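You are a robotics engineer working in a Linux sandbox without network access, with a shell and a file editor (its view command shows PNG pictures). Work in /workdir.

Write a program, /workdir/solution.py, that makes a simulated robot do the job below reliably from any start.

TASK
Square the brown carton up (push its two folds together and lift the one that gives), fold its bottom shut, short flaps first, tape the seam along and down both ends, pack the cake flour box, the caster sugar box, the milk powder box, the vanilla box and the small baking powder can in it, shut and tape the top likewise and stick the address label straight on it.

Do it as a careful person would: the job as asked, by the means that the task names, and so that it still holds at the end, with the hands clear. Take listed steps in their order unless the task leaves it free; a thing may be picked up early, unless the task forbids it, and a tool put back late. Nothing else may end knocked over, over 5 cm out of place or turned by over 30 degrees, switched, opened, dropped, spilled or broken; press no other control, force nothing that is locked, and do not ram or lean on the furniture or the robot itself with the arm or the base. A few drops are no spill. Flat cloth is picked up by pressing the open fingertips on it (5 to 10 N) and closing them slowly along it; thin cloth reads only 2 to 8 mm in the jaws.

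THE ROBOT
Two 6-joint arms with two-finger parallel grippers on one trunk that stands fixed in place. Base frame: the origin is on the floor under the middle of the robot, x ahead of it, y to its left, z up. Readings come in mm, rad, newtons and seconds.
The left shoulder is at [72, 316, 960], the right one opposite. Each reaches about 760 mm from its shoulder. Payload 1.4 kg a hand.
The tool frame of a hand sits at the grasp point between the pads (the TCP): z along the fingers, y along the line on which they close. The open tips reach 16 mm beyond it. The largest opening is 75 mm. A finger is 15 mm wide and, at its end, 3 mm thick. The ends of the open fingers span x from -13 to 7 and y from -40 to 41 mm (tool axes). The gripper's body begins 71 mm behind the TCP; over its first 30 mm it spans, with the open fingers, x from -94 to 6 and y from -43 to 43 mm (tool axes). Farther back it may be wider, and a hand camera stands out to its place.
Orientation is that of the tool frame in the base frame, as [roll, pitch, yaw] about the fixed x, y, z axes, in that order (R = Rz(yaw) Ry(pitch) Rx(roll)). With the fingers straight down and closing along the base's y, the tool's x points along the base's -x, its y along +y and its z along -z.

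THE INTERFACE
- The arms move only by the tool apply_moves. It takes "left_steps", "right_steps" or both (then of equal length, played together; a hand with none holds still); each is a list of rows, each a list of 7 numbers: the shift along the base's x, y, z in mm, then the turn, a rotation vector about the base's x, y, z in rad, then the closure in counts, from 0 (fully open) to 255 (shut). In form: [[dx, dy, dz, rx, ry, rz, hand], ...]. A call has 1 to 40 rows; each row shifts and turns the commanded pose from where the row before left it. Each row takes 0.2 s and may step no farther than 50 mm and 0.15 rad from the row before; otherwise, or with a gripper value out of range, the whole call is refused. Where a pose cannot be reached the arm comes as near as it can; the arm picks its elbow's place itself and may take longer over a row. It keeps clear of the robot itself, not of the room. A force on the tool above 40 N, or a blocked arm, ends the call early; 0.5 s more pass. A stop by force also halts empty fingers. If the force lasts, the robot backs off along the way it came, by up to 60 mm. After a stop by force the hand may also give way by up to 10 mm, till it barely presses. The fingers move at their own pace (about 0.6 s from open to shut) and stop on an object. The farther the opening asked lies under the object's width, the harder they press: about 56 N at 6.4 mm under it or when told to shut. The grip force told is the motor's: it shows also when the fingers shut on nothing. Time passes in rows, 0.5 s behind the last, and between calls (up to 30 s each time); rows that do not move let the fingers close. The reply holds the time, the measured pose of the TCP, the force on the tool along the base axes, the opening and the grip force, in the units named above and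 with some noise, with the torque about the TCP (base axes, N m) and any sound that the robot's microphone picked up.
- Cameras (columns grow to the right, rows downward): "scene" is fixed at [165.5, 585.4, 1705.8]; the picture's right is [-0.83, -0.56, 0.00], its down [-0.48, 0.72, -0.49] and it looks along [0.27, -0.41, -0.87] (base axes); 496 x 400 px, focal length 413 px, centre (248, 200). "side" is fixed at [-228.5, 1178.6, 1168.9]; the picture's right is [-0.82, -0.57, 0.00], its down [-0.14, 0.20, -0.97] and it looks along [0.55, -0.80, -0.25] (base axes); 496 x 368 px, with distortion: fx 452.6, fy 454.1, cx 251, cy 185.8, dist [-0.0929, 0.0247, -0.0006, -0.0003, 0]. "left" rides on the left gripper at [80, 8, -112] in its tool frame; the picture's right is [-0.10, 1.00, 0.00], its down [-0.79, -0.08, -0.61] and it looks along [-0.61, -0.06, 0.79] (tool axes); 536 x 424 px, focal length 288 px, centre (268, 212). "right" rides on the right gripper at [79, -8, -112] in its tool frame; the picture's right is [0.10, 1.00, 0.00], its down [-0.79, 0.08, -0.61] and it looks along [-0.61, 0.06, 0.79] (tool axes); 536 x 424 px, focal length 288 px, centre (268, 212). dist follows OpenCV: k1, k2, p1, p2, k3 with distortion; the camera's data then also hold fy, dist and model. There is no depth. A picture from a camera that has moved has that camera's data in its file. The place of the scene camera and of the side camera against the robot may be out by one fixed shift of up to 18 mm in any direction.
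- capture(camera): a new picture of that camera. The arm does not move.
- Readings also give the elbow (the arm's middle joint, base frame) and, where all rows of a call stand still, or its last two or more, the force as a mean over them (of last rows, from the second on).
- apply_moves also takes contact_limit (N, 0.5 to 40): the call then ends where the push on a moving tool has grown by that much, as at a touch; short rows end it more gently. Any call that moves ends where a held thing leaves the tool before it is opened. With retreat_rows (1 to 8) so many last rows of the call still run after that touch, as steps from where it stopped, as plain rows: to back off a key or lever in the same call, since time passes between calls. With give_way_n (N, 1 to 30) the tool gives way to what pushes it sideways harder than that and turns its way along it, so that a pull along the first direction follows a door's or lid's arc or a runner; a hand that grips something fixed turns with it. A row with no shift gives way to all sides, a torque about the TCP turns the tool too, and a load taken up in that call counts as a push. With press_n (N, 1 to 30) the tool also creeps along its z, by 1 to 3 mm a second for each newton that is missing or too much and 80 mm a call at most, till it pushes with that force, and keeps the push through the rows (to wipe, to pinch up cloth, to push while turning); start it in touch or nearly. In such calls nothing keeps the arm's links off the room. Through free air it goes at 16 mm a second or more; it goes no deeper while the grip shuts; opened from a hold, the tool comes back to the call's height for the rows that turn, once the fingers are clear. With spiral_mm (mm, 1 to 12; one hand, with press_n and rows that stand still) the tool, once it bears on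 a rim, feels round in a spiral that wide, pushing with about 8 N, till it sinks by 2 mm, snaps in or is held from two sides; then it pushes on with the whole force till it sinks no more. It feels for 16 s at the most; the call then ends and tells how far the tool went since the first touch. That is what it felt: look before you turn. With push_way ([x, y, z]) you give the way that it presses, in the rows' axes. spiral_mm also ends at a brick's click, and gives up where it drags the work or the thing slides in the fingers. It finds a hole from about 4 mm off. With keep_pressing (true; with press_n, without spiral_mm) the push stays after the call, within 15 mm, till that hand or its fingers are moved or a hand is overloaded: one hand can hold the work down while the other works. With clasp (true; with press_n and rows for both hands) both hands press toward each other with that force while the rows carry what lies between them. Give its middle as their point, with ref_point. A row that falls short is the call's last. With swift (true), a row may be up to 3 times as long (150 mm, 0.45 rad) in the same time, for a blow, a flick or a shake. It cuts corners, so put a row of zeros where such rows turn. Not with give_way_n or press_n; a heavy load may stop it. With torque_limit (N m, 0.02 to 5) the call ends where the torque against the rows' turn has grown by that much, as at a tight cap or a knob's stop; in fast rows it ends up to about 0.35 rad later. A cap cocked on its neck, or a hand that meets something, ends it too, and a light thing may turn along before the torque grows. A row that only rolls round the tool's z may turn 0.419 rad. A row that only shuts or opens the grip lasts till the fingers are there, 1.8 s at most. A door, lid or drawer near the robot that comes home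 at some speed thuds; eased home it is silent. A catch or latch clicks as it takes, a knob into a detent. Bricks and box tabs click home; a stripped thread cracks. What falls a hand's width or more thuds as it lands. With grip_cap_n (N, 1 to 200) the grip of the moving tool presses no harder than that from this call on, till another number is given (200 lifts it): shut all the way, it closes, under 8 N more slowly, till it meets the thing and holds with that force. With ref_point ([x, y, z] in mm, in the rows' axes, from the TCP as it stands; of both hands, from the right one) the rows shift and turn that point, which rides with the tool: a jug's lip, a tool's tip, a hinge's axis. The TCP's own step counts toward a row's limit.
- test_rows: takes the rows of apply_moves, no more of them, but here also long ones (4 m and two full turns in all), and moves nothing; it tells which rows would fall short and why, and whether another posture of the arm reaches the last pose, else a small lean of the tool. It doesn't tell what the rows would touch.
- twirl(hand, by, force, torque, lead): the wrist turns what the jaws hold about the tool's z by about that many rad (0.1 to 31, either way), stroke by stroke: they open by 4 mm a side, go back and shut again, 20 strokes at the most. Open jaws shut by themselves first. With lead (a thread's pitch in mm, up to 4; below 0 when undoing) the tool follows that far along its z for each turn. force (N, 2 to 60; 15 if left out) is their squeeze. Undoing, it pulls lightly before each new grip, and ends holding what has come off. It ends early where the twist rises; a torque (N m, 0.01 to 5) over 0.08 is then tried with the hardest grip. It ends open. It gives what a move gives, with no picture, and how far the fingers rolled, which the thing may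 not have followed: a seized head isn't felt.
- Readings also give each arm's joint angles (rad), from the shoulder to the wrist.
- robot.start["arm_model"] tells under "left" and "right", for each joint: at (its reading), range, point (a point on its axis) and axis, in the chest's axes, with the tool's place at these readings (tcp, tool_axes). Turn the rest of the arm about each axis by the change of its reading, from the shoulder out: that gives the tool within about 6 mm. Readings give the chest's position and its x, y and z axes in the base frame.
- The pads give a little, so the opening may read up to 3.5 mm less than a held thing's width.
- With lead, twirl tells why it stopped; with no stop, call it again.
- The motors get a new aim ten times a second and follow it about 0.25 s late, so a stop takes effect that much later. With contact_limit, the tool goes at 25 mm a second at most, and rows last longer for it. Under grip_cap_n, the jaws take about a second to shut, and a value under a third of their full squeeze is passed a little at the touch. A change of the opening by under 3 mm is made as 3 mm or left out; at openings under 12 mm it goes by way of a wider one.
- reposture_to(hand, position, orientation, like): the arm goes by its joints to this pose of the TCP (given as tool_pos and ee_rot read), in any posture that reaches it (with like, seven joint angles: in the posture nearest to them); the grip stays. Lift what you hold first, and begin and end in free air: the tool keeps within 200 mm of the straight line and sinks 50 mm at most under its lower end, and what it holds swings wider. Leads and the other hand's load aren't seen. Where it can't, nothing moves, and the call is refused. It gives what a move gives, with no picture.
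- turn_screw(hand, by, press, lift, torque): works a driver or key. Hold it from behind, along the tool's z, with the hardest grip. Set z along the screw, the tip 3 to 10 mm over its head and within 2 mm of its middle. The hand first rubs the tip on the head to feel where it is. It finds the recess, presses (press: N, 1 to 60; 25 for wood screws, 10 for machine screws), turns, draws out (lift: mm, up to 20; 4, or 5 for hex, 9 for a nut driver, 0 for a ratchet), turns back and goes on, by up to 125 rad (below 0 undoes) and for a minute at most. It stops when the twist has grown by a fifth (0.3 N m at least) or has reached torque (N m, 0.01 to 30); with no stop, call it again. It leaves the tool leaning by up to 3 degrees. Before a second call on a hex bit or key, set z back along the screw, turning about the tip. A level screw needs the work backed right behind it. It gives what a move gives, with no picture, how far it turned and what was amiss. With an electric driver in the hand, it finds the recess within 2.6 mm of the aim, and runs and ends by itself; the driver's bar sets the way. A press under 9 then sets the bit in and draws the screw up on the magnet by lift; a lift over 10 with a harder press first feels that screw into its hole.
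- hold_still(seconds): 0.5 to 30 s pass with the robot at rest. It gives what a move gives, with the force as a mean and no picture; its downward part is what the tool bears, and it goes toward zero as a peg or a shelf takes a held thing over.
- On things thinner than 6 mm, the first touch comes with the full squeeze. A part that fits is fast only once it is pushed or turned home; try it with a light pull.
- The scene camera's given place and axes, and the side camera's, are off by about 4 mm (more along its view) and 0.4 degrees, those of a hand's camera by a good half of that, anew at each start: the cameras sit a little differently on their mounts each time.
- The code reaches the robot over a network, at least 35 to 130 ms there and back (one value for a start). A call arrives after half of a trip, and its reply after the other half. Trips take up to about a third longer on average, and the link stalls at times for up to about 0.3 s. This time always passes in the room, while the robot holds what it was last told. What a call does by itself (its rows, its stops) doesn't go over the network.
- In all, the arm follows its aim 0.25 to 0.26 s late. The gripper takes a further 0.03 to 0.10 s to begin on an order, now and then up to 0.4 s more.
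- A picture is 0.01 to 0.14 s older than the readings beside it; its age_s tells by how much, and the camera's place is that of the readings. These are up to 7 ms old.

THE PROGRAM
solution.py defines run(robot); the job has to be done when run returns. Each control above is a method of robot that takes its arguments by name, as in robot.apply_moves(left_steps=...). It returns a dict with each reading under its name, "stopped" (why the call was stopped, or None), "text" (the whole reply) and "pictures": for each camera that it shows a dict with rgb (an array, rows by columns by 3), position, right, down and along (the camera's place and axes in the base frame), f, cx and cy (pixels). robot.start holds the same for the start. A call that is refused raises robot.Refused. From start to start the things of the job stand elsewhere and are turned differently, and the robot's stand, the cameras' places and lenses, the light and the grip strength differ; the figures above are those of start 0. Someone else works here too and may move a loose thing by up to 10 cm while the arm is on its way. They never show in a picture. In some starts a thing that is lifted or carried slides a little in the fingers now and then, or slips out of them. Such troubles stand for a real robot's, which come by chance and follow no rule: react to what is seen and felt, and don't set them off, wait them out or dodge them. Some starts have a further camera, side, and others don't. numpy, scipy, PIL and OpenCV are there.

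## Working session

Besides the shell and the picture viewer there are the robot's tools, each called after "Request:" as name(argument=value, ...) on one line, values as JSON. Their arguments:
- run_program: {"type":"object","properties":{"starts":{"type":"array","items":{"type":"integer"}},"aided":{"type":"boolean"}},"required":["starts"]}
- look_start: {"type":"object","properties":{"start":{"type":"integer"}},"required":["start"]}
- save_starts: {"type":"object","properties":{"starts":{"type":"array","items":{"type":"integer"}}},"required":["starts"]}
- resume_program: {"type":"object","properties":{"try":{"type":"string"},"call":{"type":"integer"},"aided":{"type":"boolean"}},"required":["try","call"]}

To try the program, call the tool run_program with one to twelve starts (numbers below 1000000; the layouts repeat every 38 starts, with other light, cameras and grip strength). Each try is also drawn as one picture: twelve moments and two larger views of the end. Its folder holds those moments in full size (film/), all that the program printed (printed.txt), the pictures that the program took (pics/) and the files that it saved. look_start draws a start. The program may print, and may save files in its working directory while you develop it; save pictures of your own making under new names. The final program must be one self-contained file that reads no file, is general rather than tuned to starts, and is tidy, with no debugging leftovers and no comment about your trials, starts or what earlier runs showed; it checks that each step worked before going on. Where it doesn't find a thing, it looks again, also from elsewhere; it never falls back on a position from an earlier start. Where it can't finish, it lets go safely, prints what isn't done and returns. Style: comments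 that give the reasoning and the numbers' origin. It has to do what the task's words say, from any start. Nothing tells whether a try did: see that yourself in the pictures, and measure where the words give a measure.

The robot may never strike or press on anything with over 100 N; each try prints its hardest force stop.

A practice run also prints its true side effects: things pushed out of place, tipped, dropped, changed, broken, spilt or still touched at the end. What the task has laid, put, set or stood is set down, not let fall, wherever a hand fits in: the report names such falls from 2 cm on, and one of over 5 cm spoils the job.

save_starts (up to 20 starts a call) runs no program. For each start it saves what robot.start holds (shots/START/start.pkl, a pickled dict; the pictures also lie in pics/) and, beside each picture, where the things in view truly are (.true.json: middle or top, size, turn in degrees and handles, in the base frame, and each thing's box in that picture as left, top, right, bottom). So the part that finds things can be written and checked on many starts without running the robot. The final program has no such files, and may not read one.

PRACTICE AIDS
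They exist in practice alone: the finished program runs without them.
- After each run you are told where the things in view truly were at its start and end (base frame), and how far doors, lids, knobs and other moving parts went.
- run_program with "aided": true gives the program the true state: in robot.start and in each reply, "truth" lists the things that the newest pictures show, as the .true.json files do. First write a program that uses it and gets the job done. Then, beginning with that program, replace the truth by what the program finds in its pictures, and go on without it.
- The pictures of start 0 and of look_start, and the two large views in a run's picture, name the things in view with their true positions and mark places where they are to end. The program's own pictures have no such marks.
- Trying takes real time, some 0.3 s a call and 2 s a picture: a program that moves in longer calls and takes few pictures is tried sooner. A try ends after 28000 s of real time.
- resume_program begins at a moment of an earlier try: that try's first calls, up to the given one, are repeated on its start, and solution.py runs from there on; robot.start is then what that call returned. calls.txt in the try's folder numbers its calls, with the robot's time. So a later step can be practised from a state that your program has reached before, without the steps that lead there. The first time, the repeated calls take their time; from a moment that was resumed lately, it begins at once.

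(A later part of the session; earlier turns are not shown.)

Request:
run_program(starts=[270,266,272,274,276,277,278,279,280,281,282,283], aided=true)

```text
start 270: the program ran to its end; ended at 1693 s after 798 calls; force stops 0; side effects: none; picture: runs/101_start270/film.png
truly, at the start (base frame, mm): brown carton middle [515.0, 36.0, 742.0], turned -120.0 degrees; cake flour box middle [607.0, 319.0, 764.0], turned -90.0 degrees; brown carton inside top [477.0, 58.0, 818.0], turned -120.0 degrees; caster sugar box middle [522.0, 318.0, 761.0], turned -90.0 degrees; milk powder box middle [444.0, 363.0, 759.0], turned -90.0 degrees; vanilla box middle [376.0, 357.0, 758.0], turned -90.0 degrees; small baking powder can middle [412.0, 259.0, 764.0], turned -90.0 degrees; address label middle [410.0, -506.0, 823.0], turned -90.0 degrees; label feeder middle [436.0, -506.0, 785.0], turned -90.0 degrees; red tape gun middle [499.0, -359.0, 777.0], turned 0.0 degrees; tape board middle [495.0, -435.0, 744.0], turned -90.0 degrees; brown carton right wall middle [422.0, -124.0, 744.0], turned to 2.0 degrees (shut 90.0, open 0.0); brown carton right top flap middle [496.0, -167.0, 744.0], turned to -0.0 degrees (shut 90.0, open 0.0); white goods tray middle [497.0, 318.0, 746.0], turned -90.0 degrees; brown carton right bottom flap middle [349.0, -82.0, 744.0], turned to -0.0 degrees (shut 90.0, open 0.0); brown carton back wall middle [440.0, -94.0, 751.0], turned to 178.0 degrees (shut 90.0, open 0.0)
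truly, at the end (base frame, mm): brown carton middle [546.0, -61.0, 792.0], turned -105.0 degrees; cake flour box middle [428.0, -73.0, 767.0], turned 75.0 degrees; brown carton inside top [472.0, -41.0, 748.0], turned -105.0 degrees; caster sugar box middle [493.0, -93.0, 765.0], turned 76.0 degrees; milk powder box middle [516.0, -5.0, 762.0], turned 74.0 degrees; vanilla box middle [448.0, 25.0, 761.0], turned 75.0 degrees; small baking powder can middle [435.0, -41.0, 805.0], turned 104.0 degrees; address label middle [506.0, -53.0, 845.0], turned -15.0 degrees; label feeder middle [436.0, -507.0, 785.0], turned -90.0 degrees; red tape gun middle [497.0, -356.0, 777.0], turned 0.0 degrees; tape board middle [495.0, -435.0, 744.0], turned -90.0 degrees; brown carton right wall middle [442.0, -150.0, 792.0], turned to 89.0 degrees (shut 90.0, open 0.0); brown carton right top flap middle [452.0, -113.0, 839.0], turned to 90.0 degrees (shut 90.0, open 0.0); white goods tray middle [497.0, 318.0, 746.0], turned -90.0 degrees; brown carton back top flap middle [434.0, -33.0, 843.0], turned to 90.3 degrees (shut 90.0, open 0.0); brown carton front top flap middle [509.0, -51.0, 843.0], turned to 90.3 degrees (shut 90.0, open 0.0)
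truly, parts that move: brown carton right wall turns from 90 (shut) to 0 (open) degrees: 2 at the start, 2 to 135 on the way, 89 at the end; brown carton right top flap turns from 90 (shut) to 0 (open) degrees: -0 at the start, -70.3 to 122.2 on the way, 90 at the end; brown carton right bottom flap turns from 90 (shut) to 0 (open) degrees: -0 at the start, -0 to 151.5 on the way, 89.9 at the end; brown carton back wall turns from 90 (shut) to 0 (open) degrees: 178 at the start, 45 to 178 on the way, 91 at the end; brown carton back top flap turns from 90 (shut) to 0 (open) degrees: 0 at the start, -18.5 to 90.3 on the way, 90.3 at the end; brown carton left bottom flap turns from 90 (shut) to 0 (open) degrees: 0 at the start, 0 to 139.5 on the way, 89.7 at the end; brown carton back bottom flap turns from 90 (shut) to 0 (open) degrees: 0 at the start, -1.8 to 90.4 on the way, 90 at the end; brown carton front bottom flap turns from 90 (shut) to 0 (open) degrees: 0 at the start, 0 to 90.4 on the way, 90 at the end

start 266: the program ran to its end; ended at 1694 s after 832 calls; force stops 0; side effects: none; picture: runs/101_start266/film.png
truly, at the start (base frame, mm): brown carton middle [504.0, 95.0, 742.0], turned -100.0 degrees; cake flour box middle [462.0, 544.0, 764.0], turned 18.0 degrees; brown carton inside top [460.0, 103.0, 818.0], turned -100.0 degrees; caster sugar box middle [489.0, 463.0, 761.0], turned 18.0 degrees; milk powder box middle [470.0, 376.0, 759.0], turned 18.0 degrees; vanilla box middle [496.0, 313.0, 758.0], turned 18.0 degrees; small baking powder can middle [579.0, 377.0, 764.0], turned 18.0 degrees; address label middle [480.0, -429.0, 823.0], turned -81.0 degrees; brown carton back bottom flap middle [390.0, -37.0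, 751.0], turned to 0.0 degrees (shut 90.0, open 0.0); brown carton right bottom flap middle [388.0, -72.0, 744.0], turned to -0.0 degrees (shut 90.0, open 0.0); brown carton front bottom flap middle [417.0, 111.0, 742.0], turned to 0.0 degrees (shut 90.0, open 0.0); brown carton back wall middle [478.0, -52.0, 751.0], turned to 178.0 degrees (shut 90.0, open 0.0); brown carton right wall middle [471.0, -87.0, 744.0], turned to 2.0 degrees (shut 90.0, open 0.0); brown carton left bottom flap middle [427.0, 145.0, 748.0], turned to 0.0 degrees (shut 90.0, open 0.0); brown carton left wall middle [510.0, 130.0, 748.0], turned to 2.0 degrees (shut 90.0, open 0.0); brown carton back top flap middle [565.0, -68.0, 751.0], turned to 0.0 degrees (shut 90.0, open 0.0)
truly, at the end (base frame, mm): brown carton middle [557.0, -9.0, 792.0], turned -102.0 degrees; cake flour box middle [438.0, -28.0, 767.0], turned 77.0 degrees; brown carton inside top [482.0, 7.0, 748.0], turned -102.0 degrees; caster sugar box middle [508.0, -42.0, 765.0], turned 77.0 degrees; milk powder box middle [525.0, 47.0, 762.0], turned 78.0 degrees; vanilla box middle [456.0, 69.0, 761.0], turned 77.0 degrees; small baking powder can middle [445.0, -11.0, 807.0], turned -167.0 degrees; address label middle [520.0, -1.0, 845.0], turned -12.0 degrees; label feeder middle [506.0, -425.0, 785.0], turned -81.0 degrees; red tape gun middle [541.0, -268.0, 777.0], turned 10.0 degrees; white goods tray middle [497.0, 439.0, 746.0], turned 18.0 degrees; brown carton right top flap middle [466.0, -65.0, 839.0], turned to 89.9 degrees (shut 90.0, open 0.0); brown carton right wall middle [458.0, -103.0, 792.0], turned to 89.6 degrees (shut 90.0, open 0.0); tape board middle [553.0, -344.0, 744.0], turned -81.0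 degrees; brown carton back top flap middle [444.0, 14.0, 843.0], turned to 90.2 degrees (shut 90.0, open 0.0); brown carton right bottom flap middle [466.0, -65.0, 745.0], turned to 89.7 degrees (shut 90.0, open 0.0)
truly, parts that move: brown carton back bottom flap turns from 90 (shut) to 0 (open) degrees: 0 at the start, -3.1 to 90.3 on the way, 90 at the end; brown carton right bottom flap turns from 90 (shut) to 0 (open) degrees: -0 at the start, -0 to 145.8 on the way, 89.7 at the end; brown carton front bottom flap turns from 90 (shut) to 0 (open) degrees: 0 at the start, 0 to 90.3 on the way, 90 at the end; brown carton back wall turns from 90 (shut) to 0 (open) degrees: 178 at the start, 45 to 178 on the way, 90.4 at the end; brown carton right wall turns from 90 (shut) to 0 (open) degrees: 2 at the start, 2 to 135 on the way, 89.6 at the end; brown carton left bottom flap turns from 90 (shut) to 0 (open) degrees: 0 at the start, 0 to 143.6 on the way, 89.7 at the end; brown carton left wall turns from 90 (shut) to 0 (open) degrees: 2 at the start, 2 to 135 on the way, 89.6 at the end; brown carton back top flap turns from 90 (shut) to 0 (open) degrees: 0 at the start, -18.9 to 90.3 on the way, 90.2 at the end

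start 272: the program ran to its end; ended at 1707 s after 834 calls; force stops 0; side effects: none; picture: runs/101_start272/film.png
truly, at the start (base frame, mm): brown carton middle [398.0, 39.0, 742.0], turned -88.0 degrees; cake flour box middle [344.0, 297.0, 764.0], turned 90.0 degrees; brown carton inside top [354.0, 37.0, 818.0], turned -88.0 degrees; caster sugar box middle [429.0, 297.0, 761.0], turned 90.0 degrees; milk powder box middle [506.0, 252.0, 759.0], turned 90.0 degrees; vanilla box middle [574.0, 257.0, 758.0], turned 90.0 degrees; small baking powder can middle [539.0, 355.0, 764.0], turned 90.0 degrees; address label middle [384.0, -468.0, 823.0], turned -90.0 degrees; label feeder middle [410.0, -468.0, 785.0], turned -90.0 degrees; tape board middle [469.0, -397.0, 744.0], turned -90.0 degrees; red tape gun middle [474.0, -321.0, 777.0], turned 0.0 degrees; brown carton right bottom flap middle [321.0, -150.0, 744.0], turned to -0.0 degrees (shut 90.0, open 0.0); brown carton right wall middle [406.0, -146.0, 744.0], turned to 2.0 degrees (shut 90.0, open 0.0); brown carton back bottom flap middle [316.0, -115.0, 751.0], turned to 0.0 degrees (shut 90.0, open 0.0); brown carton back wall middle [405.0, -111.0, 751.0], turned to 178.0 degrees (shut 90.0, open 0.0); white goods tray middle [454.0, 297.0, 746.0], turned 90.0 degrees
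truly, at the end (base frame, mm): brown carton middle [512.0, -58.0, 792.0], turned -100.0 degrees; cake flour box middle [396.0, -83.0, 768.0], turned -101.0 degrees; brown carton inside top [436.0, -45.0, 748.0], turned -100.0 degrees; caster sugar box middle [467.0, -89.0, 764.0], turned -103.0 degrees; milk powder box middle [474.0, -6.0, 762.0], turned -98.0 degrees; vanilla box middle [407.0, 20.0, 761.0], turned -101.0 degrees; small baking powder can middle [401.0, -51.0, 805.0], turned -92.0 degrees; address label middle [475.0, -52.0, 845.0], turned -9.0 degrees; label feeder middle [410.0, -468.0, 785.0], turned -90.0 degrees; red tape gun middle [475.0, -317.0, 777.0], turned -1.0 degrees; brown carton right top flap middle [423.0, -118.0, 839.0], turned to 89.9 degrees (shut 90.0, open 0.0); brown carton right wall middle [417.0, -156.0, 792.0], turned to 89.3 degrees (shut 90.0, open 0.0); tape board middle [469.0, -397.0, 744.0], turned -90.0 degrees; white goods tray middle [454.0, 297.0, 746.0], turned 90.0 degrees; brown carton back top flap middle [398.0, -40.0, 843.0], turned to 90.3 degrees (shut 90.0, open 0.0); brown carton right bottom flap middle [423.0, -118.0, 745.0], turned to 89.7 degrees (shut 90.0, open 0.0)
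truly, parts that move: brown carton right bottom flap turns from 90 (shut) to 0 (open) degrees: -0 at the start, -0 to 145.4 on the way, 89.7 at the end; brown carton right wall turns from 90 (shut) to 0 (open) degrees: 2 at the start, 2 to 135 on the way, 89.3 at the end; brown carton back bottom flap turns from 90 (shut) to 0 (open) degrees: 0 at the start, -11.4 to 90.3 on the way, 90 at the end; brown carton back wall turns from 90 (shut) to 0 (open) degrees: 178 at the start, 45 to 178 on the way, 90.7 at the end; brown carton left bottom flap turns from 90 (shut) to 0 (open) degrees: 0 at the start, 0 to 145 on the way, 89.7 at the end; brown carton left wall turns from 90 (shut) to 0 (open) degrees: 2 at the start, 2 to 135 on the way, 89.3 at the end; brown carton front bottom flap turns from 90 (shut) to 0 (open) degrees: 0 at the start, -0.7 to 90.3 on the way, 90 at the end; brown carton left top flap turns from 90 (shut) to 0 (open) degrees: 0 at the start, -57.1 to 128.2 on the way, 89.9 at the end

start 274: the program ran to its end; ended at 1627 s after 793 calls; force stops 0; side effects: none; picture: runs/101_start274/film.png
truly, at the start (base frame, mm): brown carton middle [513.0, 86.0, 742.0], turned -100.0 degrees; cake flour box middle [590.0, 369.0, 764.0], turned -89.0 degrees; brown carton inside top [469.0, 94.0, 818.0], turned -100.0 degrees; caster sugar box middle [505.0, 368.0, 761.0], turned -89.0 degrees; milk powder box middle [427.0, 412.0, 759.0], turned -89.0 degrees; vanilla box middle [359.0, 406.0, 758.0], turned -89.0 degrees; small baking powder can middle [396.0, 308.0, 764.0], turned -89.0 degrees; address label middle [406.0, -424.0, 823.0], turned -96.0 degrees; brown carton back bottom flap middle [401.0, -47.0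, 751.0], turned to 0.0 degrees (shut 90.0, open 0.0); brown carton right bottom flap middle [399.0, -82.0, 744.0], turned to -0.0 degrees (shut 90.0, open 0.0); brown carton front bottom flap middle [425.0, 101.0, 742.0], turned to 0.0 degrees (shut 90.0, open 0.0); brown carton back wall middle [488.0, -62.0, 751.0], turned to 178.0 degrees (shut 90.0, open 0.0); brown carton left bottom flap middle [435.0, 135.0, 748.0], turned to 0.0 degrees (shut 90.0, open 0.0); brown carton right wall middle [482.0, -96.0, 744.0], turned to 2.0 degrees (shut 90.0, open 0.0); brown carton left wall middle [519.0, 121.0, 748.0], turned to 2.0 degrees (shut 90.0, open 0.0); brown carton back top flap middle [576.0, -76.0, 751.0], turned to 0.0 degrees (shut 90.0, open 0.0)
truly, at the end (base frame, mm): brown carton middle [547.0, 14.0, 792.0], turned -97.0 degrees; cake flour box middle [432.0, -20.0, 767.0], turned 83.0 degrees; brown carton inside top [470.0, 24.0, 748.0], turned -97.0 degrees; caster sugar box middle [502.0, -32.0, 765.0], turned 81.0 degrees; milk powder box middle [510.0, 61.0, 762.0], turned 81.0 degrees; vanilla box middle [440.0, 86.0, 761.0], turned -98.0 degrees; small baking powder can middle [439.0, 6.0, 807.0], turned 109.0 degrees; address label middle [506.0, 17.0, 845.0], turned -6.0 degrees; label feeder middle [432.0, -427.0, 785.0], turned -96.0 degrees; red tape gun middle [515.0, -284.0, 777.0], turned -7.0 degrees; white goods tray middle [480.0, 367.0, 746.0], turned -89.0 degrees; tape board middle [498.0, -362.0, 744.0], turned -96.0 degrees; brown carton right wall middle [456.0, -88.0, 792.0], turned to 89.5 degrees (shut 90.0, open 0.0); brown carton right top flap middle [461.0, -50.0, 839.0], turned to 89.9 degrees (shut 90.0, open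 0.0); brown carton back top flap middle [432.0, 27.0, 843.0], turned to 90.2 degrees (shut 90.0, open 0.0); brown carton right bottom flap middle [461.0, -50.0, 745.0], turned to 89.7 degrees (shut 90.0, open 0.0)
truly, parts that move: brown carton back bottom flap turns from 90 (shut) to 0 (open) degrees: 0 at the start, -2.4 to 90.3 on the way, 90 at the end; brown carton right bottom flap turns from 90 (shut) to 0 (open) degrees: -0 at the start, -0 to 145.3 on the way, 89.7 at the end; brown carton front bottom flap turns from 90 (shut) to 0 (open) degrees: 0 at the start, -0.5 to 90.3 on the way, 90 at the end; brown carton back wall turns from 90 (shut) to 0 (open) degrees: 178 at the start, 45 to 178 on the way, 90.5 at the end; brown carton left bottom flap turns from 90 (shut) to 0 (open) degrees: 0 at the start, 0 to 143.3 on the way, 89.7 at the end; brown carton right wall turns from 90 (shut) to 0 (open) degrees: 2 at the start, 2 to 135 on the way, 89.5 at the end; brown carton left wall turns from 90 (shut) to 0 (open) degrees: 2 at the start, 2 to 135 on the way, 89.5 at the end; brown carton back top flap turns from 90 (shut) to 0 (open) degrees: 0 at the start, -17.9 to 90.3 on the way, 90.2 at the end

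start 276: the program ran to its end; ended at 911 s after 209 calls; force stops 0; side effects: kit tray was pushed out of place; picture: runs/101_start276/film.png
truly, at the start (base frame, mm): brown carton middle [501.0, 2.0, 742.0], turned -90.0 degrees; cake flour box middle [638.0, 292.0, 764.0], turned -91.0 degrees; brown carton inside top [456.0, 2.0, 818.0], turned -90.0 degrees; caster sugar box middle [553.0, 293.0, 761.0], turned -91.0 degrees; milk powder box middle [477.0, 339.0, 759.0], turned -91.0 degrees; vanilla box middle [409.0, 335.0, 758.0], turned -91.0 degrees; small baking powder can middle [443.0, 237.0, 764.0], turned -91.0 degrees; address label middle [482.0, -496.0, 823.0], turned -86.0 degrees; label feeder middle [508.0, -495.0, 785.0], turned -86.0 degrees; brown carton right bottom flap middle [417.0, -184.0, 744.0], turned to -0.0 degrees (shut 90.0, open 0.0); tape board middle [562.0, -419.0, 744.0], turned -86.0 degrees; red tape gun middle [561.0, -344.0, 777.0], turned 4.0 degrees; brown carton back bottom flap middle [413.0, -149.0, 751.0], turned to 0.0 degrees (shut 90.0, open 0.0); brown carton back wall middle [502.0, -148.0, 751.0], turned to 178.0 degrees (shut 90.0, open 0.0); white goods tray middle [528.0, 294.0, 746.0], turned -91.0 degrees
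truly, at the end (base frame, mm): brown carton middle [510.0, 164.0, 742.0], turned -83.0 degrees; cake flour box middle [600.0, 398.0, 764.0], turned -83.0 degrees; brown carton inside top [466.0, 159.0, 819.0], turned -83.0 degrees; caster sugar box middle [515.0, 387.0, 761.0], turned -83.0 degrees; milk powder box middle [433.0, 421.0, 759.0], turned -82.0 degrees; vanilla box middle [366.0, 404.0, 758.0], turned -82.0 degrees; small baking powder can middle [415.0, 321.0, 764.0], turned -81.0 degrees; address label middle [482.0, -496.0, 823.0], turned -86.0 degrees; brown carton back bottom flap middle [440.0, 4.0, 751.0], turned to 0.5 degrees (shut 90.0, open 0.0); brown carton right bottom flap middle [448.0, -30.0, 744.0], turned to -0.1 degrees (shut 90.0, open 0.0); red tape gun middle [584.0, -361.0, 777.0], turned -65.0 degrees; brown carton right wall middle [533.0, -20.0, 744.0], turned to 2.0 degrees (shut 90.0, open 0.0); brown carton back wall middle [528.0, 15.0, 751.0], turned to 178.0 degrees (shut 90.0, open 0.0); tape board middle [562.0, -419.0, 744.0], turned -86.0 degrees; label feeder middle [508.0, -495.0, 785.0], turned -86.0 degrees; brown carton front bottom flap middle [422.0, 153.0, 742.0], turned to -0.1 degrees (shut 90.0, open 0.0)
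truly, parts that move: brown carton right bottom flap turns from 90 (shut) to 0 (open) degrees: -0 at the start, -0.1 to -0 on the way, -0.1 at the end; brown carton back bottom flap turns from 90 (shut) to 0 (open) degrees: 0 at the start, 0 to 0.5 on the way, 0.5 at the end; brown carton back wall turns from 90 (shut) to 0 (open) degrees: 178 at the start, 167.6 to 178 on the way, 178 at the end; brown carton right wall turns from 90 (shut) to 0 (open) degrees: 2 at the start, 2 to 12.4 on the way, 2 at the end; brown carton left bottom flap turns from 90 (shut) to 0 (open) degrees: 0 at the start, -0.6 to 0.8 on the way, 0.5 at the end; brown carton front bottom flap turns from 90 (shut) to 0 (open) degrees: 0 at the start, -0.2 to 0 on the way, -0.1 at the end; brown carton left wall turns from 90 (shut) to 0 (open) degrees: 2 at the start, 2 to 12.4 on the way, 2 at the end; brown carton back top flap turns from 90 (shut) to 0 (open) degrees: 0 at the start, 0 to 0.3 on the way, 0.3 at the end

start 277: the program ran to its end; ended at 1938 s after 905 calls; force stops 0; side effects: none; picture: runs/101_start277/film.png
truly, at the start (base frame, mm): brown carton middle [413.0, 136.0, 742.0], turned -73.0 degrees; cake flour box middle [539.0, 420.0, 764.0], turned -89.0 degrees; brown carton inside top [371.0, 123.0, 818.0], turned -73.0 degrees; caster sugar box middle [454.0, 418.0, 761.0], turned -89.0 degrees; milk powder box middle [376.0, 461.0, 759.0], turned -89.0 degrees; vanilla box middle [308.0, 454.0, 758.0], turned -89.0 degrees; small baking powder can middle [346.0, 357.0, 764.0], turned -89.0 degrees; address label middle [355.0, -388.0, 823.0], turned -91.0 degrees; label feeder middle [381.0, -388.0, 785.0], turned -91.0 degrees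; tape board middle [441.0, -316.0, 744.0], turned -91.0 degrees; red tape gun middle [446.0, -241.0, 777.0], turned -1.0 degrees; white goods tray middle [429.0, 417.0, 746.0], turned -89.0 degrees; brown carton left bottom flap middle [322.0, 145.0, 748.0], turned to 0.0 degrees (shut 90.0, open 0.0); brown carton left wall middle [403.0, 170.0, 748.0], turned to 2.0 degrees (shut 90.0, open 0.0); brown carton front bottom flap middle [328.0, 111.0, 742.0], turned to 0.0 degrees (shut 90.0, open 0.0); brown carton left top flap middle [484.0, 195.0, 748.0], turned to 0.0 degrees (shut 90.0, open 0.0)
truly, at the end (base frame, mm): brown carton middle [529.0, 21.0, 792.0], turned -100.0 degrees; cake flour box middle [410.0, -4.0, 768.0], turned 82.0 degrees; brown carton inside top [454.0, 34.0, 748.0], turned -100.0 degrees; caster sugar box middle [479.0, -18.0, 765.0], turned 79.0 degrees; milk powder box middle [496.0, 74.0, 762.0], turned -99.0 degrees; vanilla box middle [424.0, 101.0, 761.0], turned -100.0 degrees; small baking powder can middle [413.0, 30.0, 805.0], turned -14.0 degrees; address label middle [490.0, 28.0, 845.0], turned -10.0 degrees; label feeder middle [382.0, -388.0, 785.0], turned -91.0 degrees; white goods tray middle [429.0, 417.0, 746.0], turned -89.0 degrees; red tape gun middle [447.0, -242.0, 777.0], turned -2.0 degrees; tape board middle [441.0, -317.0, 744.0], turned -91.0 degrees; brown carton right wall middle [434.0, -77.0, 792.0], turned to 89.0 degrees (shut 90.0, open 0.0); brown carton right top flap middle [440.0, -39.0, 839.0], turned to 90.0 degrees (shut 90.0, open 0.0); brown carton back top flap middle [415.0, 39.0, 843.0], turned to 90.3 degrees (shut 90.0, open 0.0); brown carton left wall middle [473.0, 143.0, 792.0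], turned to 89.0 degrees (shut 90.0, open 0.0)
truly, parts that move: brown carton left bottom flap turns from 90 (shut) to 0 (open) degrees: 0 at the start, 0 to 140.3 on the way, 89.7 at the end; brown carton left wall turns from 90 (shut) to 0 (open) degrees: 2 at the start, 2 to 135 on the way, 89 at the end; brown carton front bottom flap turns from 90 (shut) to 0 (open) degrees: 0 at the start, -2 to 90.3 on the way, 90 at the end; brown carton left top flap turns from 90 (shut) to 0 (open) degrees: 0 at the start, -57 to 125.2 on the way, 90 at the end; brown carton front top flap turns from 90 (shut) to 0 (open) degrees: 0 at the start, -21.7 to 90.3 on the way, 90.3 at the end; brown carton right bottom flap turns from 90 (shut) to 0 (open) degrees: -0 at the start, -0 to 144.7 on the way, 89.9 at the end; brown carton back bottom flap turns from 90 (shut) to 0 (open) degrees: 0 at the start, -16 to 90.3 on the way, 90 at the end; brown carton back wall turns from 90 (shut) to 0 (open) degrees: 178 at the start, 45 to 178 on the way, 91 at the end

start 278: the program ran to its end; ended at 1919 s after 906 calls; force stops 0; side effects: none; picture: runs/101_start278/film.png
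truly, at the start (base frame, mm): brown carton middle [452.0, 27.0, 742.0], turned -88.0 degrees; cake flour box middle [555.0, 275.0, 764.0], turned -90.0 degrees; brown carton inside top [407.0, 26.0, 818.0], turned -88.0 degrees; caster sugar box middle [470.0, 275.0, 761.0], turned -90.0 degrees; milk powder box middle [393.0, 320.0, 759.0], turned -90.0 degrees; vanilla box middle [325.0, 315.0, 758.0], turned -90.0 degrees; small baking powder can middle [360.0, 217.0, 764.0], turned -90.0 degrees; address label middle [398.0, -553.0, 823.0], turned -85.0 degrees; white goods tray middle [445.0, 275.0, 746.0], turned -90.0 degrees; brown carton back bottom flap middle [368.0, -126.0, 751.0], turned to 0.0 degrees (shut 90.0, open 0.0); brown carton front bottom flap middle [363.0, 24.0, 742.0], turned to 0.0 degrees (shut 90.0, open 0.0); brown carton left bottom flap middle [366.0, 59.0, 748.0], turned to 0.0 degrees (shut 90.0, open 0.0); brown carton left wall middle [451.0, 63.0, 748.0], turned to 2.0 degrees (shut 90.0, open 0.0); brown carton back wall middle [457.0, -122.0, 751.0], turned to 178.0 degrees (shut 90.0, open 0.0); brown carton right wall middle [459.0, -158.0, 744.0], turned to 2.0 degrees (shut 90.0, open 0.0); brown carton left top flap middle [536.0, 66.0, 748.0], turned to 0.0 degrees (shut 90.0, open 0.0)
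truly, at the end (base frame, mm): brown carton middle [529.0, -59.0, 792.0], turned -100.0 degrees; cake flour box middle [412.0, -87.0, 767.0], turned 79.0 degrees; brown carton inside top [453.0, -46.0, 748.0], turned -100.0 degrees; caster sugar box middle [479.0, -105.0, 765.0], turned 79.0 degrees; milk powder box middle [490.0, -11.0, 762.0], turned -103.0 degrees; vanilla box middle [421.0, 17.0, 761.0], turned 77.0 degrees; small baking powder can middle [413.0, -58.0, 807.0], turned 102.0 degrees; address label middle [482.0, -52.0, 845.0], turned -10.0 degrees; label feeder middle [424.0, -551.0, 785.0], turned -85.0 degrees; red tape gun middle [474.0, -393.0, 777.0], turned 4.0 degrees; white goods tray middle [445.0, 275.0, 746.0], turned -90.0 degrees; tape board middle [477.0, -475.0, 744.0], turned -85.0 degrees; brown carton right wall middle [434.0, -156.0, 792.0], turned to 89.6 degrees (shut 90.0, open 0.0); brown carton right top flap middle [440.0, -119.0, 839.0], turned to 89.9 degrees (shut 90.0, open 0.0); checked tea towel middle [657.0, 474.0, 762.0], its own corners [[574.0, 546.0, 745.0], [574.0, 413.0, 745.0], [730.0, 406.0, 780.0], [700.0, 546.0, 746.0]], 21% lying open; small blue tray middle [655.0, 475.0, 760.0], turned -90.0 degrees
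truly, parts that move: brown carton back bottom flap turns from 90 (shut) to 0 (open) degrees: 0 at the start, -5.4 to 90.3 on the way, 90 at the end; brown carton front bottom flap turns from 90 (shut) to 0 (open) degrees: 0 at the start, -1.5 to 90.3 on the way, 90 at the end; brown carton left bottom flap turns from 90 (shut) to 0 (open) degrees: 0 at the start, 0 to 142.9 on the way, 89.7 at the end; brown carton left wall turns from 90 (shut) to 0 (open) degrees: 2 at the start, 2 to 135 on the way, 89.6 at the end; brown carton back wall turns from 90 (shut) to 0 (open) degrees: 178 at the start, 45 to 178 on the way, 90.4 at the end; brown carton right wall turns from 90 (shut) to 0 (open) degrees: 2 at the start, 2 to 135 on the way, 89.6 at the end; brown carton left top flap turns from 90 (shut) to 0 (open) degrees: 0 at the start, -58.6 to 130.4 on the way, 90 at the end; brown carton right bottom flap turns from 90 (shut) to 0 (open) degrees: -0 at the start, -0 to 147.8 on the way, 89.7 at the end

start 279: the program ran to its end; ended at 1841 s after 867 calls; force stops 0; side effects: none; picture: runs/101_start279/film.png
truly, at the start (base frame, mm): brown carton middle [495.0, 93.0, 742.0], turned -85.0 degrees; cake flour box middle [605.0, 375.0, 764.0], turned -90.0 degrees; brown carton inside top [450.0, 89.0, 818.0], turned -85.0 degrees; caster sugar box middle [520.0, 375.0, 761.0], turned -90.0 degrees; milk powder box middle [443.0, 420.0, 759.0], turned -90.0 degrees; vanilla box middle [375.0, 415.0, 758.0], turned -90.0 degrees; small baking powder can middle [410.0, 317.0, 764.0], turned -90.0 degrees; address label middle [409.0, -441.0, 823.0], turned -87.0 degrees; brown carton back bottom flap middle [418.0, -64.0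, 751.0], turned to 0.0 degrees (shut 90.0, open 0.0); brown carton right bottom flap middle [425.0, -99.0, 744.0], turned to -0.0 degrees (shut 90.0, open 0.0); brown carton front bottom flap middle [406.0, 85.0, 742.0], turned to 0.0 degrees (shut 90.0, open 0.0); brown carton left bottom flap middle [407.0, 121.0, 748.0], turned to 0.0 degrees (shut 90.0, open 0.0); brown carton back wall middle [507.0, -57.0, 751.0], turned to 178.0 degrees (shut 90.0, open 0.0); brown carton right wall middle [509.0, -92.0, 744.0], turned to 2.0 degrees (shut 90.0, open 0.0); brown carton left wall middle [492.0, 128.0, 748.0], turned to 2.0 degrees (shut 90.0, open 0.0); white goods tray middle [495.0, 375.0, 746.0], turned -90.0 degrees
truly, at the end (base frame, mm): brown carton middle [523.0, 31.0, 792.0], turned -97.0 degrees; cake flour box middle [407.0, 5.0, 767.0], turned 82.0 degrees; brown carton inside top [447.0, 41.0, 748.0], turned -97.0 degrees; caster sugar box middle [473.0, -16.0, 765.0], turned 81.0 degrees; milk powder box middle [482.0, 75.0, 762.0], turned -99.0 degrees; vanilla box middle [416.0, 101.0, 761.0], turned -100.0 degrees; small baking powder can middle [413.0, 32.0, 805.0], turned 95.0 degrees; address label middle [489.0, 34.0, 845.0], turned -7.0 degrees; label feeder middle [435.0, -440.0, 785.0], turned -87.0 degrees; white goods tray middle [495.0, 375.0, 746.0], turned -90.0 degrees; red tape gun middle [486.0, -288.0, 777.0], turned 3.0 degrees; tape board middle [491.0, -365.0, 744.0], turned -87.0 degrees; brown carton right wall middle [433.0, -70.0, 792.0], turned to 89.8 degrees (shut 90.0, open 0.0); brown carton right top flap middle [437.0, -33.0, 839.0], turned to 90.0 degrees (shut 90.0, open 0.0); brown carton left wall middle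 [460.0, 152.0, 792.0], turned to 89.8 degrees (shut 90.0, open 0.0); brown carton left top flap middle [456.0, 114.0, 839.0], turned to 90.0 degrees (shut 90.0, open 0.0)
truly, parts that move: brown carton back bottom flap turns from 90 (shut) to 0 (open) degrees: 0 at the start, -15.1 to 90.3 on the way, 90 at the end; brown carton right bottom flap turns from 90 (shut) to 0 (open) degrees: -0 at the start, -0 to 147.7 on the way, 89.7 at the end; brown carton front bottom flap turns from 90 (shut) to 0 (open) degrees: 0 at the start, -0.3 to 90.3 on the way, 90 at the end; brown carton left bottom flap turns from 90 (shut) to 0 (open) degrees: 0 at the start, 0 to 148.2 on the way, 89.7 at the end; brown carton back wall turns from 90 (shut) to 0 (open) degrees: 178 at the start, 45 to 178 on the way, 90.2 at the end; brown carton right wall turns from 90 (shut) to 0 (open) degrees: 2 at the start, 2 to 135 on the way, 89.8 at the end; brown carton left wall turns from 90 (shut) to 0 (open) degrees: 2 at the start, 2 to 135 on the way, 89.8 at the end; brown carton left top flap turns from 90 (shut) to 0 (open) degrees: 0 at the start, -54.6 to 123.1 on the way, 90 at the end

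start 280: the program ran to its end; ended at 2103 s after 1026 calls; force stops 0; side effects: none; picture: runs/101_start280/film.png
truly, at the start (base frame, mm): brown carton middle [470.0, 124.0, 742.0], turned -118.0 degrees; cake flour box middle [544.0, 418.0, 764.0], turned -89.0 degrees; brown carton inside top [431.0, 145.0, 818.0], turned -118.0 degrees; caster sugar box middle [459.0, 416.0, 761.0], turned -89.0 degrees; milk powder box middle [381.0, 459.0, 759.0], turned -89.0 degrees; vanilla box middle [314.0, 453.0, 758.0], turned -89.0 degrees; small baking powder can middle [351.0, 355.0, 764.0], turned -89.0 degrees; address label middle [403.0, -424.0, 823.0], turned -78.0 degrees; label feeder middle [428.0, -418.0, 785.0], turned -78.0 degrees; tape board middle [470.0, -335.0, 744.0], turned -78.0 degrees; white goods tray middle [434.0, 415.0, 746.0], turned -89.0 degrees; red tape gun middle [457.0, -261.0, 777.0], turned 12.0 degrees; brown carton left bottom flap middle [411.0, 195.0, 748.0], turned to 0.0 degrees (shut 90.0, open 0.0); brown carton front bottom flap middle [392.0, 166.0, 742.0], turned to 0.0 degrees (shut 90.0, open 0.0); brown carton left wall middle [486.0, 155.0, 748.0], turned to 2.0 degrees (shut 90.0, open 0.0); brown carton right top flap middle [459.0, -79.0, 744.0], turned to -0.0 degrees (shut 90.0, open 0.0)
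truly, at the end (base frame, mm): brown carton middle [502.0, 51.0, 792.0], turned -98.0 degrees; cake flour box middle [381.0, 29.0, 767.0], turned 81.0 degrees; brown carton inside top [426.0, 62.0, 748.0], turned -98.0 degrees; caster sugar box middle [449.0, 13.0, 765.0], turned 81.0 degrees; milk powder box middle [465.0, 98.0, 762.0], turned -98.0 degrees; vanilla box middle [392.0, 122.0, 761.0], turned -99.0 degrees; small baking powder can middle [388.0, 57.0, 805.0], turned 74.0 degrees; address label middle [462.0, 53.0, 845.0], turned -8.0 degrees; white goods tray middle [434.0, 415.0, 746.0], turned -89.0 degrees; label feeder middle [428.0, -418.0, 785.0], turned -78.0 degrees; red tape gun middle [448.0, -259.0, 777.0], turned 12.0 degrees; tape board middle [470.0, -335.0, 744.0], turned -78.0 degrees; brown carton right wall middle [410.0, -50.0, 792.0], turned to 89.3 degrees (shut 90.0, open 0.0); brown carton left wall middle [442.0, 172.0, 792.0], turned to 89.3 degrees (shut 90.0, open 0.0); brown carton right top flap middle [415.0, -12.0, 839.0], turned to 90.0 degrees (shut 90.0, open 0.0); brown carton left top flap middle [437.0, 134.0, 839.0], turned to 90.0 degrees (shut 90.0, open 0.0)
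truly, parts that move: brown carton left bottom flap turns from 90 (shut) to 0 (open) degrees: 0 at the start, 0 to 142.7 on the way, 89.7 at the end; brown carton front bottom flap turns from 90 (shut) to 0 (open) degrees: 0 at the start, -0.6 to 90.3 on the way, 90 at the end; brown carton left wall turns from 90 (shut) to 0 (open) degrees: 2 at the start, 2 to 135 on the way, 89.3 at the end; brown carton right top flap turns from 90 (shut) to 0 (open) degrees: -0 at the start, -62.8 to 129.3 on the way, 90 at the end; brown carton left top flap turns from 90 (shut) to 0 (open) degrees: 0 at the start, -63.5 to 125.9 on the way, 90 at the end; brown carton back bottom flap turns from 90 (shut) to 0 (open) degrees: 0 at the start, -17.2 to 90.3 on the way, 90 at the end; brown carton right bottom flap turns from 90 (shut) to 0 (open) degrees: -0 at the start, -0 to 145.8 on the way, 89.7 at the end; brown carton right wall turns from 90 (shut) to 0 (open) degrees: 2 at the start, 2 to 135 on the way, 89.3 at the end

start 281: the program ran to its end; ended at 1691 s after 829 calls; force stops 0; side effects: none; picture: runs/101_start281/film.png
truly, at the start (base frame, mm): brown carton middle [400.0, 148.0, 742.0], turned -92.0 degrees; cake flour box middle [384.0, 379.0, 764.0], turned 172.0 degrees; brown carton inside top [356.0, 149.0, 818.0], turned -92.0 degrees; caster sugar box middle [396.0, 463.0, 761.0], turned 172.0 degrees; milk powder box middle [452.0, 533.0, 759.0], turned 172.0 degrees; vanilla box middle [456.0, 601.0, 758.0], turned 172.0 degrees; small baking powder can middle [354.0, 581.0, 764.0], turned 172.0 degrees; address label middle [375.0, -378.0, 823.0], turned -88.0 degrees; brown carton back bottom flap middle [305.0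, 1.0, 751.0], turned to 0.0 degrees (shut 90.0, open 0.0); brown carton back wall middle [394.0, -2.0, 751.0], turned to 178.0 degrees (shut 90.0, open 0.0); brown carton front bottom flap middle [311.0, 151.0, 742.0], turned to 0.0 degrees (shut 90.0, open 0.0); brown carton left bottom flap middle [317.0, 186.0, 748.0], turned to 0.0 degrees (shut 90.0, open 0.0); white goods tray middle [399.0, 488.0, 746.0], turned 172.0 degrees; brown carton back top flap middle [483.0, -6.0, 751.0], turned to 0.0 degrees (shut 90.0, open 0.0); brown carton left wall middle [402.0, 183.0, 748.0], turned to 2.0 degrees (shut 90.0, open 0.0); brown carton front top flap middle [489.0, 144.0, 742.0], turned to 0.0 degrees (shut 90.0, open 0.0)
truly, at the end (base frame, mm): brown carton middle [524.0, 79.0, 792.0], turned -98.0 degrees; cake flour box middle [402.0, 48.0, 768.0], turned -96.0 degrees; brown carton inside top [448.0, 90.0, 748.0], turned -98.0 degrees; caster sugar box middle [471.0, 37.0, 765.0], turned -98.0 degrees; milk powder box middle [487.0, 127.0, 762.0], turned -99.0 degrees; vanilla box middle [415.0, 156.0, 761.0], turned -99.0 degrees; small baking powder can middle [410.0, 83.0, 805.0], turned -46.0 degrees; address label middle [481.0, 82.0, 845.0], turned -7.0 degrees; white goods tray middle [400.0, 488.0, 746.0], turned 172.0 degrees; label feeder middle [401.0, -377.0, 785.0], turned -88.0 degrees; red tape gun middle [452.0, -229.0, 777.0], turned 2.0 degrees; tape board middle [457.0, -303.0, 744.0], turned -88.0 degrees; brown carton left wall middle [463.0, 200.0, 792.0], turned to 89.4 degrees (shut 90.0, open 0.0); brown carton left top flap middle [458.0, 162.0, 839.0], turned to 90.0 degrees (shut 90.0, open 0.0); brown carton right wall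 middle [432.0, -22.0, 792.0], turned to 89.4 degrees (shut 90.0, open 0.0); brown carton right top flap middle [437.0, 16.0, 839.0], turned to 90.0 degrees (shut 90.0, open 0.0)
truly, parts that move: brown carton back bottom flap turns from 90 (shut) to 0 (open) degrees: 0 at the start, -18.2 to 90.3 on the way, 90 at the end; brown carton back wall turns from 90 (shut) to 0 (open) degrees: 178 at the start, 45 to 178 on the way, 90.6 at the end; brown carton front bottom flap turns from 90 (shut) to 0 (open) degrees: 0 at the start, -1 to 90.3 on the way, 90 at the end; brown carton left bottom flap turns from 90 (shut) to 0 (open) degrees: 0 at the start, 0 to 143.7 on the way, 89.7 at the end; brown carton back top flap turns from 90 (shut) to 0 (open) degrees: 0 at the start, -21.1 to 90.3 on the way, 90.3 at the end; brown carton left wall turns from 90 (shut) to 0 (open) degrees: 2 at the start, 2 to 135 on the way, 89.4 at the end; brown carton front top flap turns from 90 (shut) to 0 (open) degrees: 0 at the start, -23.8 to 90.3 on the way, 90.3 at the end; brown carton left top flap turns from 90 (shut) to 0 (open) degrees: 0 at the start, -60.1 to 128.6 on the way, 90 at the end

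start 282: the program ran to its end; ended at 1942 s after 937 calls; force stops 0; side effects: none; picture: runs/101_start282/film.png
truly, at the start (base frame, mm): cake flour box middle [419.0, 615.0, 764.0], turned -11.0 degrees; brown carton inside top [388.0, 121.0, 818.0], turned -103.0 degrees; caster sugar box middle [403.0, 531.0, 761.0], turned -11.0 degrees; milk powder box middle [344.0, 464.0, 759.0], turned -11.0 degrees; vanilla box middle [336.0, 396.0, 758.0], turned -11.0 degrees; small baking powder can middle [439.0, 412.0, 764.0], turned -11.0 degrees; address label middle [379.0, -398.0, 823.0], turned -92.0 degrees; brown carton back bottom flap middle [312.0, -16.0, 751.0], turned to 0.0 degrees (shut 90.0, open 0.0); brown carton right bottom flap middle [308.0, -51.0, 744.0], turned to -0.0 degrees (shut 90.0, open 0.0); brown carton front bottom flap middle [344.0, 131.0, 742.0], turned to 0.0 degrees (shut 90.0, open 0.0); brown carton back wall middle [398.0, -35.0, 751.0], turned to 178.0 degrees (shut 90.0, open 0.0); brown carton left bottom flap middle [356.0, 164.0, 748.0], turned to 0.0 degrees (shut 90.0, open 0.0); brown carton right wall middle [391.0, -69.0, 744.0], turned to 2.0 degrees (shut 90.0, open 0.0); brown carton left wall middle [439.0, 146.0, 748.0], turned to 2.0 degrees (shut 90.0, open 0.0); brown carton back top flap middle [485.0, -54.0, 751.0], turned to 0.0 degrees (shut 90.0, open 0.0); brown carton front top flap middle [518.0, 92.0, 742.0], turned to 0.0 degrees (shut 90.0, open 0.0)
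truly, at the end (base frame, mm): brown carton middle [487.0, 97.0, 792.0], turned -93.0 degrees; cake flour box middle [372.0, 55.0, 767.0], turned 88.0 degrees; brown carton inside top [410.0, 101.0, 748.0], turned -93.0 degrees; caster sugar box middle [440.0, 52.0, 765.0], turned 87.0 degrees; milk powder box middle [451.0, 141.0, 762.0], turned 88.0 degrees; vanilla box middle [372.0, 163.0, 761.0], turned 95.0 degrees; small baking powder can middle [381.0, 77.0, 807.0], turned 159.0 degrees; address label middle [451.0, 99.0, 845.0], turned -2.0 degrees; white goods tray middle [398.0, 507.0, 746.0], turned -11.0 degrees; label feeder middle [405.0, -399.0, 785.0], turned -92.0 degrees; red tape gun middle [475.0, -257.0, 777.0], turned -4.0 degrees; tape board middle [467.0, -330.0, 744.0], turned -92.0 degrees; brown carton left wall middle [416.0, 212.0, 792.0], turned to 89.3 degrees (shut 90.0, open 0.0); brown carton left top flap middle [415.0, 174.0, 839.0], turned to 89.9 degrees (shut 90.0, open 0.0); brown carton right wall middle [404.0, -12.0, 792.0], turned to 89.3 degrees (shut 90.0, open 0.0); brown carton right top flap middle [406.0, 27.0, 839.0], turned to 89.9 degrees (shut 90.0, open 0.0)
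truly, parts that move: brown carton back bottom flap turns from 90 (shut) to 0 (open) degrees: 0 at the start, -17 to 90.3 on the way, 90 at the end; brown carton right bottom flap turns from 90 (shut) to 0 (open) degrees: -0 at the start, -0 to 148.6 on the way, 89.7 at the end; brown carton front bottom flap turns from 90 (shut) to 0 (open) degrees: 0 at the start, -1.2 to 90.3 on the way, 90 at the end; brown carton back wall turns from 90 (shut) to 0 (open) degrees: 178 at the start, 45 to 178 on the way, 90.7 at the end; brown carton left bottom flap turns from 90 (shut) to 0 (open) degrees: 0 at the start, 0 to 143.9 on the way, 89.7 at the end; brown carton right wall turns from 90 (shut) to 0 (open) degrees: 2 at the start, 2 to 135 on the way, 89.3 at the end; brown carton left wall turns from 90 (shut) to 0 (open) degrees: 2 at the start, 2 to 135 on the way, 89.3 at the end; brown carton back top flap turns from 90 (shut) to 0 (open) degrees: 0 at the start, -16.7 to 90.3 on the way, 90.2 at the end

start 283: the program ran to its end; ended at 1787 s after 867 calls; force stops 0; side effects: none; picture: runs/101_start283/film.png
truly, at the start (base frame, mm): brown carton middle [502.0, 124.0, 742.0], turned -91.0 degrees; cake flour box middle [475.0, 328.0, 764.0], turned -177.0 degrees; brown carton inside top [458.0, 125.0, 818.0], turned -91.0 degrees; caster sugar box middle [470.0, 412.0, 761.0], turned -177.0 degrees; milk powder box middle [510.0, 492.0, 759.0], turned -177.0 degrees; vanilla box middle [501.0, 560.0, 758.0], turned -177.0 degrees; small baking powder can middle [405.0, 519.0, 764.0], turned -177.0 degrees; address label middle [431.0, -364.0, 823.0], turned -87.0 degrees; label feeder middle [457.0, -363.0, 785.0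], turned -87.0 degrees; tape board middle [512.0, -288.0, 744.0], turned -87.0 degrees; red tape gun middle [511.0, -213.0, 777.0], turned 3.0 degrees; brown carton right bottom flap middle [413.0, -59.0, 744.0], turned to -0.0 degrees (shut 90.0, open 0.0); white goods tray middle [468.0, 437.0, 746.0], turned -177.0 degrees; brown carton back bottom flap middle [410.0, -24.0, 751.0], turned to 0.0 degrees (shut 90.0, open 0.0); brown carton right wall middle [498.0, -61.0, 744.0], turned to 2.0 degrees (shut 90.0, open 0.0); brown carton back wall middle [499.0, -26.0, 751.0], turned to 178.0 degrees (shut 90.0, open 0.0)
truly, at the end (base frame, mm): brown carton middle [518.0, 38.0, 792.0], turned -97.0 degrees; cake flour box middle [403.0, 10.0, 767.0], turned -99.0 degrees; caster sugar box middle [469.0, -7.0, 765.0], turned -99.0 degrees; milk powder box middle [476.0, 84.0, 762.0], turned -98.0 degrees; vanilla box middle [409.0, 109.0, 761.0], turned -99.0 degrees; small baking powder can middle [407.0, 37.0, 806.0], turned -15.0 degrees; address label middle [480.0, 46.0, 845.0], turned -7.0 degrees; label feeder middle [457.0, -363.0, 785.0], turned -87.0 degrees; white goods tray middle [468.0, 438.0, 746.0], turned -177.0 degrees; red tape gun middle [517.0, -210.0, 777.0], turned 3.0 degrees; tape board middle [512.0, -288.0, 744.0], turned -87.0 degrees; brown carton right top flap middle [433.0, -26.0, 839.0], turned to 89.9 degrees (shut 90.0, open 0.0); brown carton right wall middle [428.0, -64.0, 792.0], turned to 89.6 degrees (shut 90.0, open 0.0); brown carton back top flap middle [403.0, 51.0, 843.0], turned to 90.2 degrees (shut 90.0, open 0.0); brown carton front top flap middle [480.0, 43.0, 843.0], turned to 90.3 degrees (shut 90.0, open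 0.0); brown carton back wall middle [365.0, 56.0, 792.0], turned to 90.4 degrees (shut 90.0, open 0.0)
truly, parts that move: brown carton right bottom flap turns from 90 (shut) to 0 (open) degrees: -0 at the start, -0 to 146.9 on the way, 89.7 at the end; brown carton back bottom flap turns from 90 (shut) to 0 (open) degrees: 0 at the start, -18.9 to 90.3 on the way, 90 at the end; brown carton right wall turns from 90 (shut) to 0 (open) degrees: 2 at the start, 2 to 135 on the way, 89.6 at the end; brown carton back wall turns from 90 (shut) to 0 (open) degrees: 178 at the start, 45 to 178 on the way, 90.4 at the end; brown carton left bottom flap turns from 90 (shut) to 0 (open) degrees: 0 at the start, 0 to 143.5 on the way, 89.7 at the end; brown carton left wall turns from 90 (shut) to 0 (open) degrees: 2 at the start, 2 to 135 on the way, 89.6 at the end; brown carton front bottom flap turns from 90 (shut) to 0 (open) degrees: 0 at the start, -2.2 to 90.3 on the way, 90 at the end; brown carton left top flap turns from 90 (shut) to 0 (open) degrees: 0 at the start, -59.2 to 128.1 on the way, 90 at the end
```

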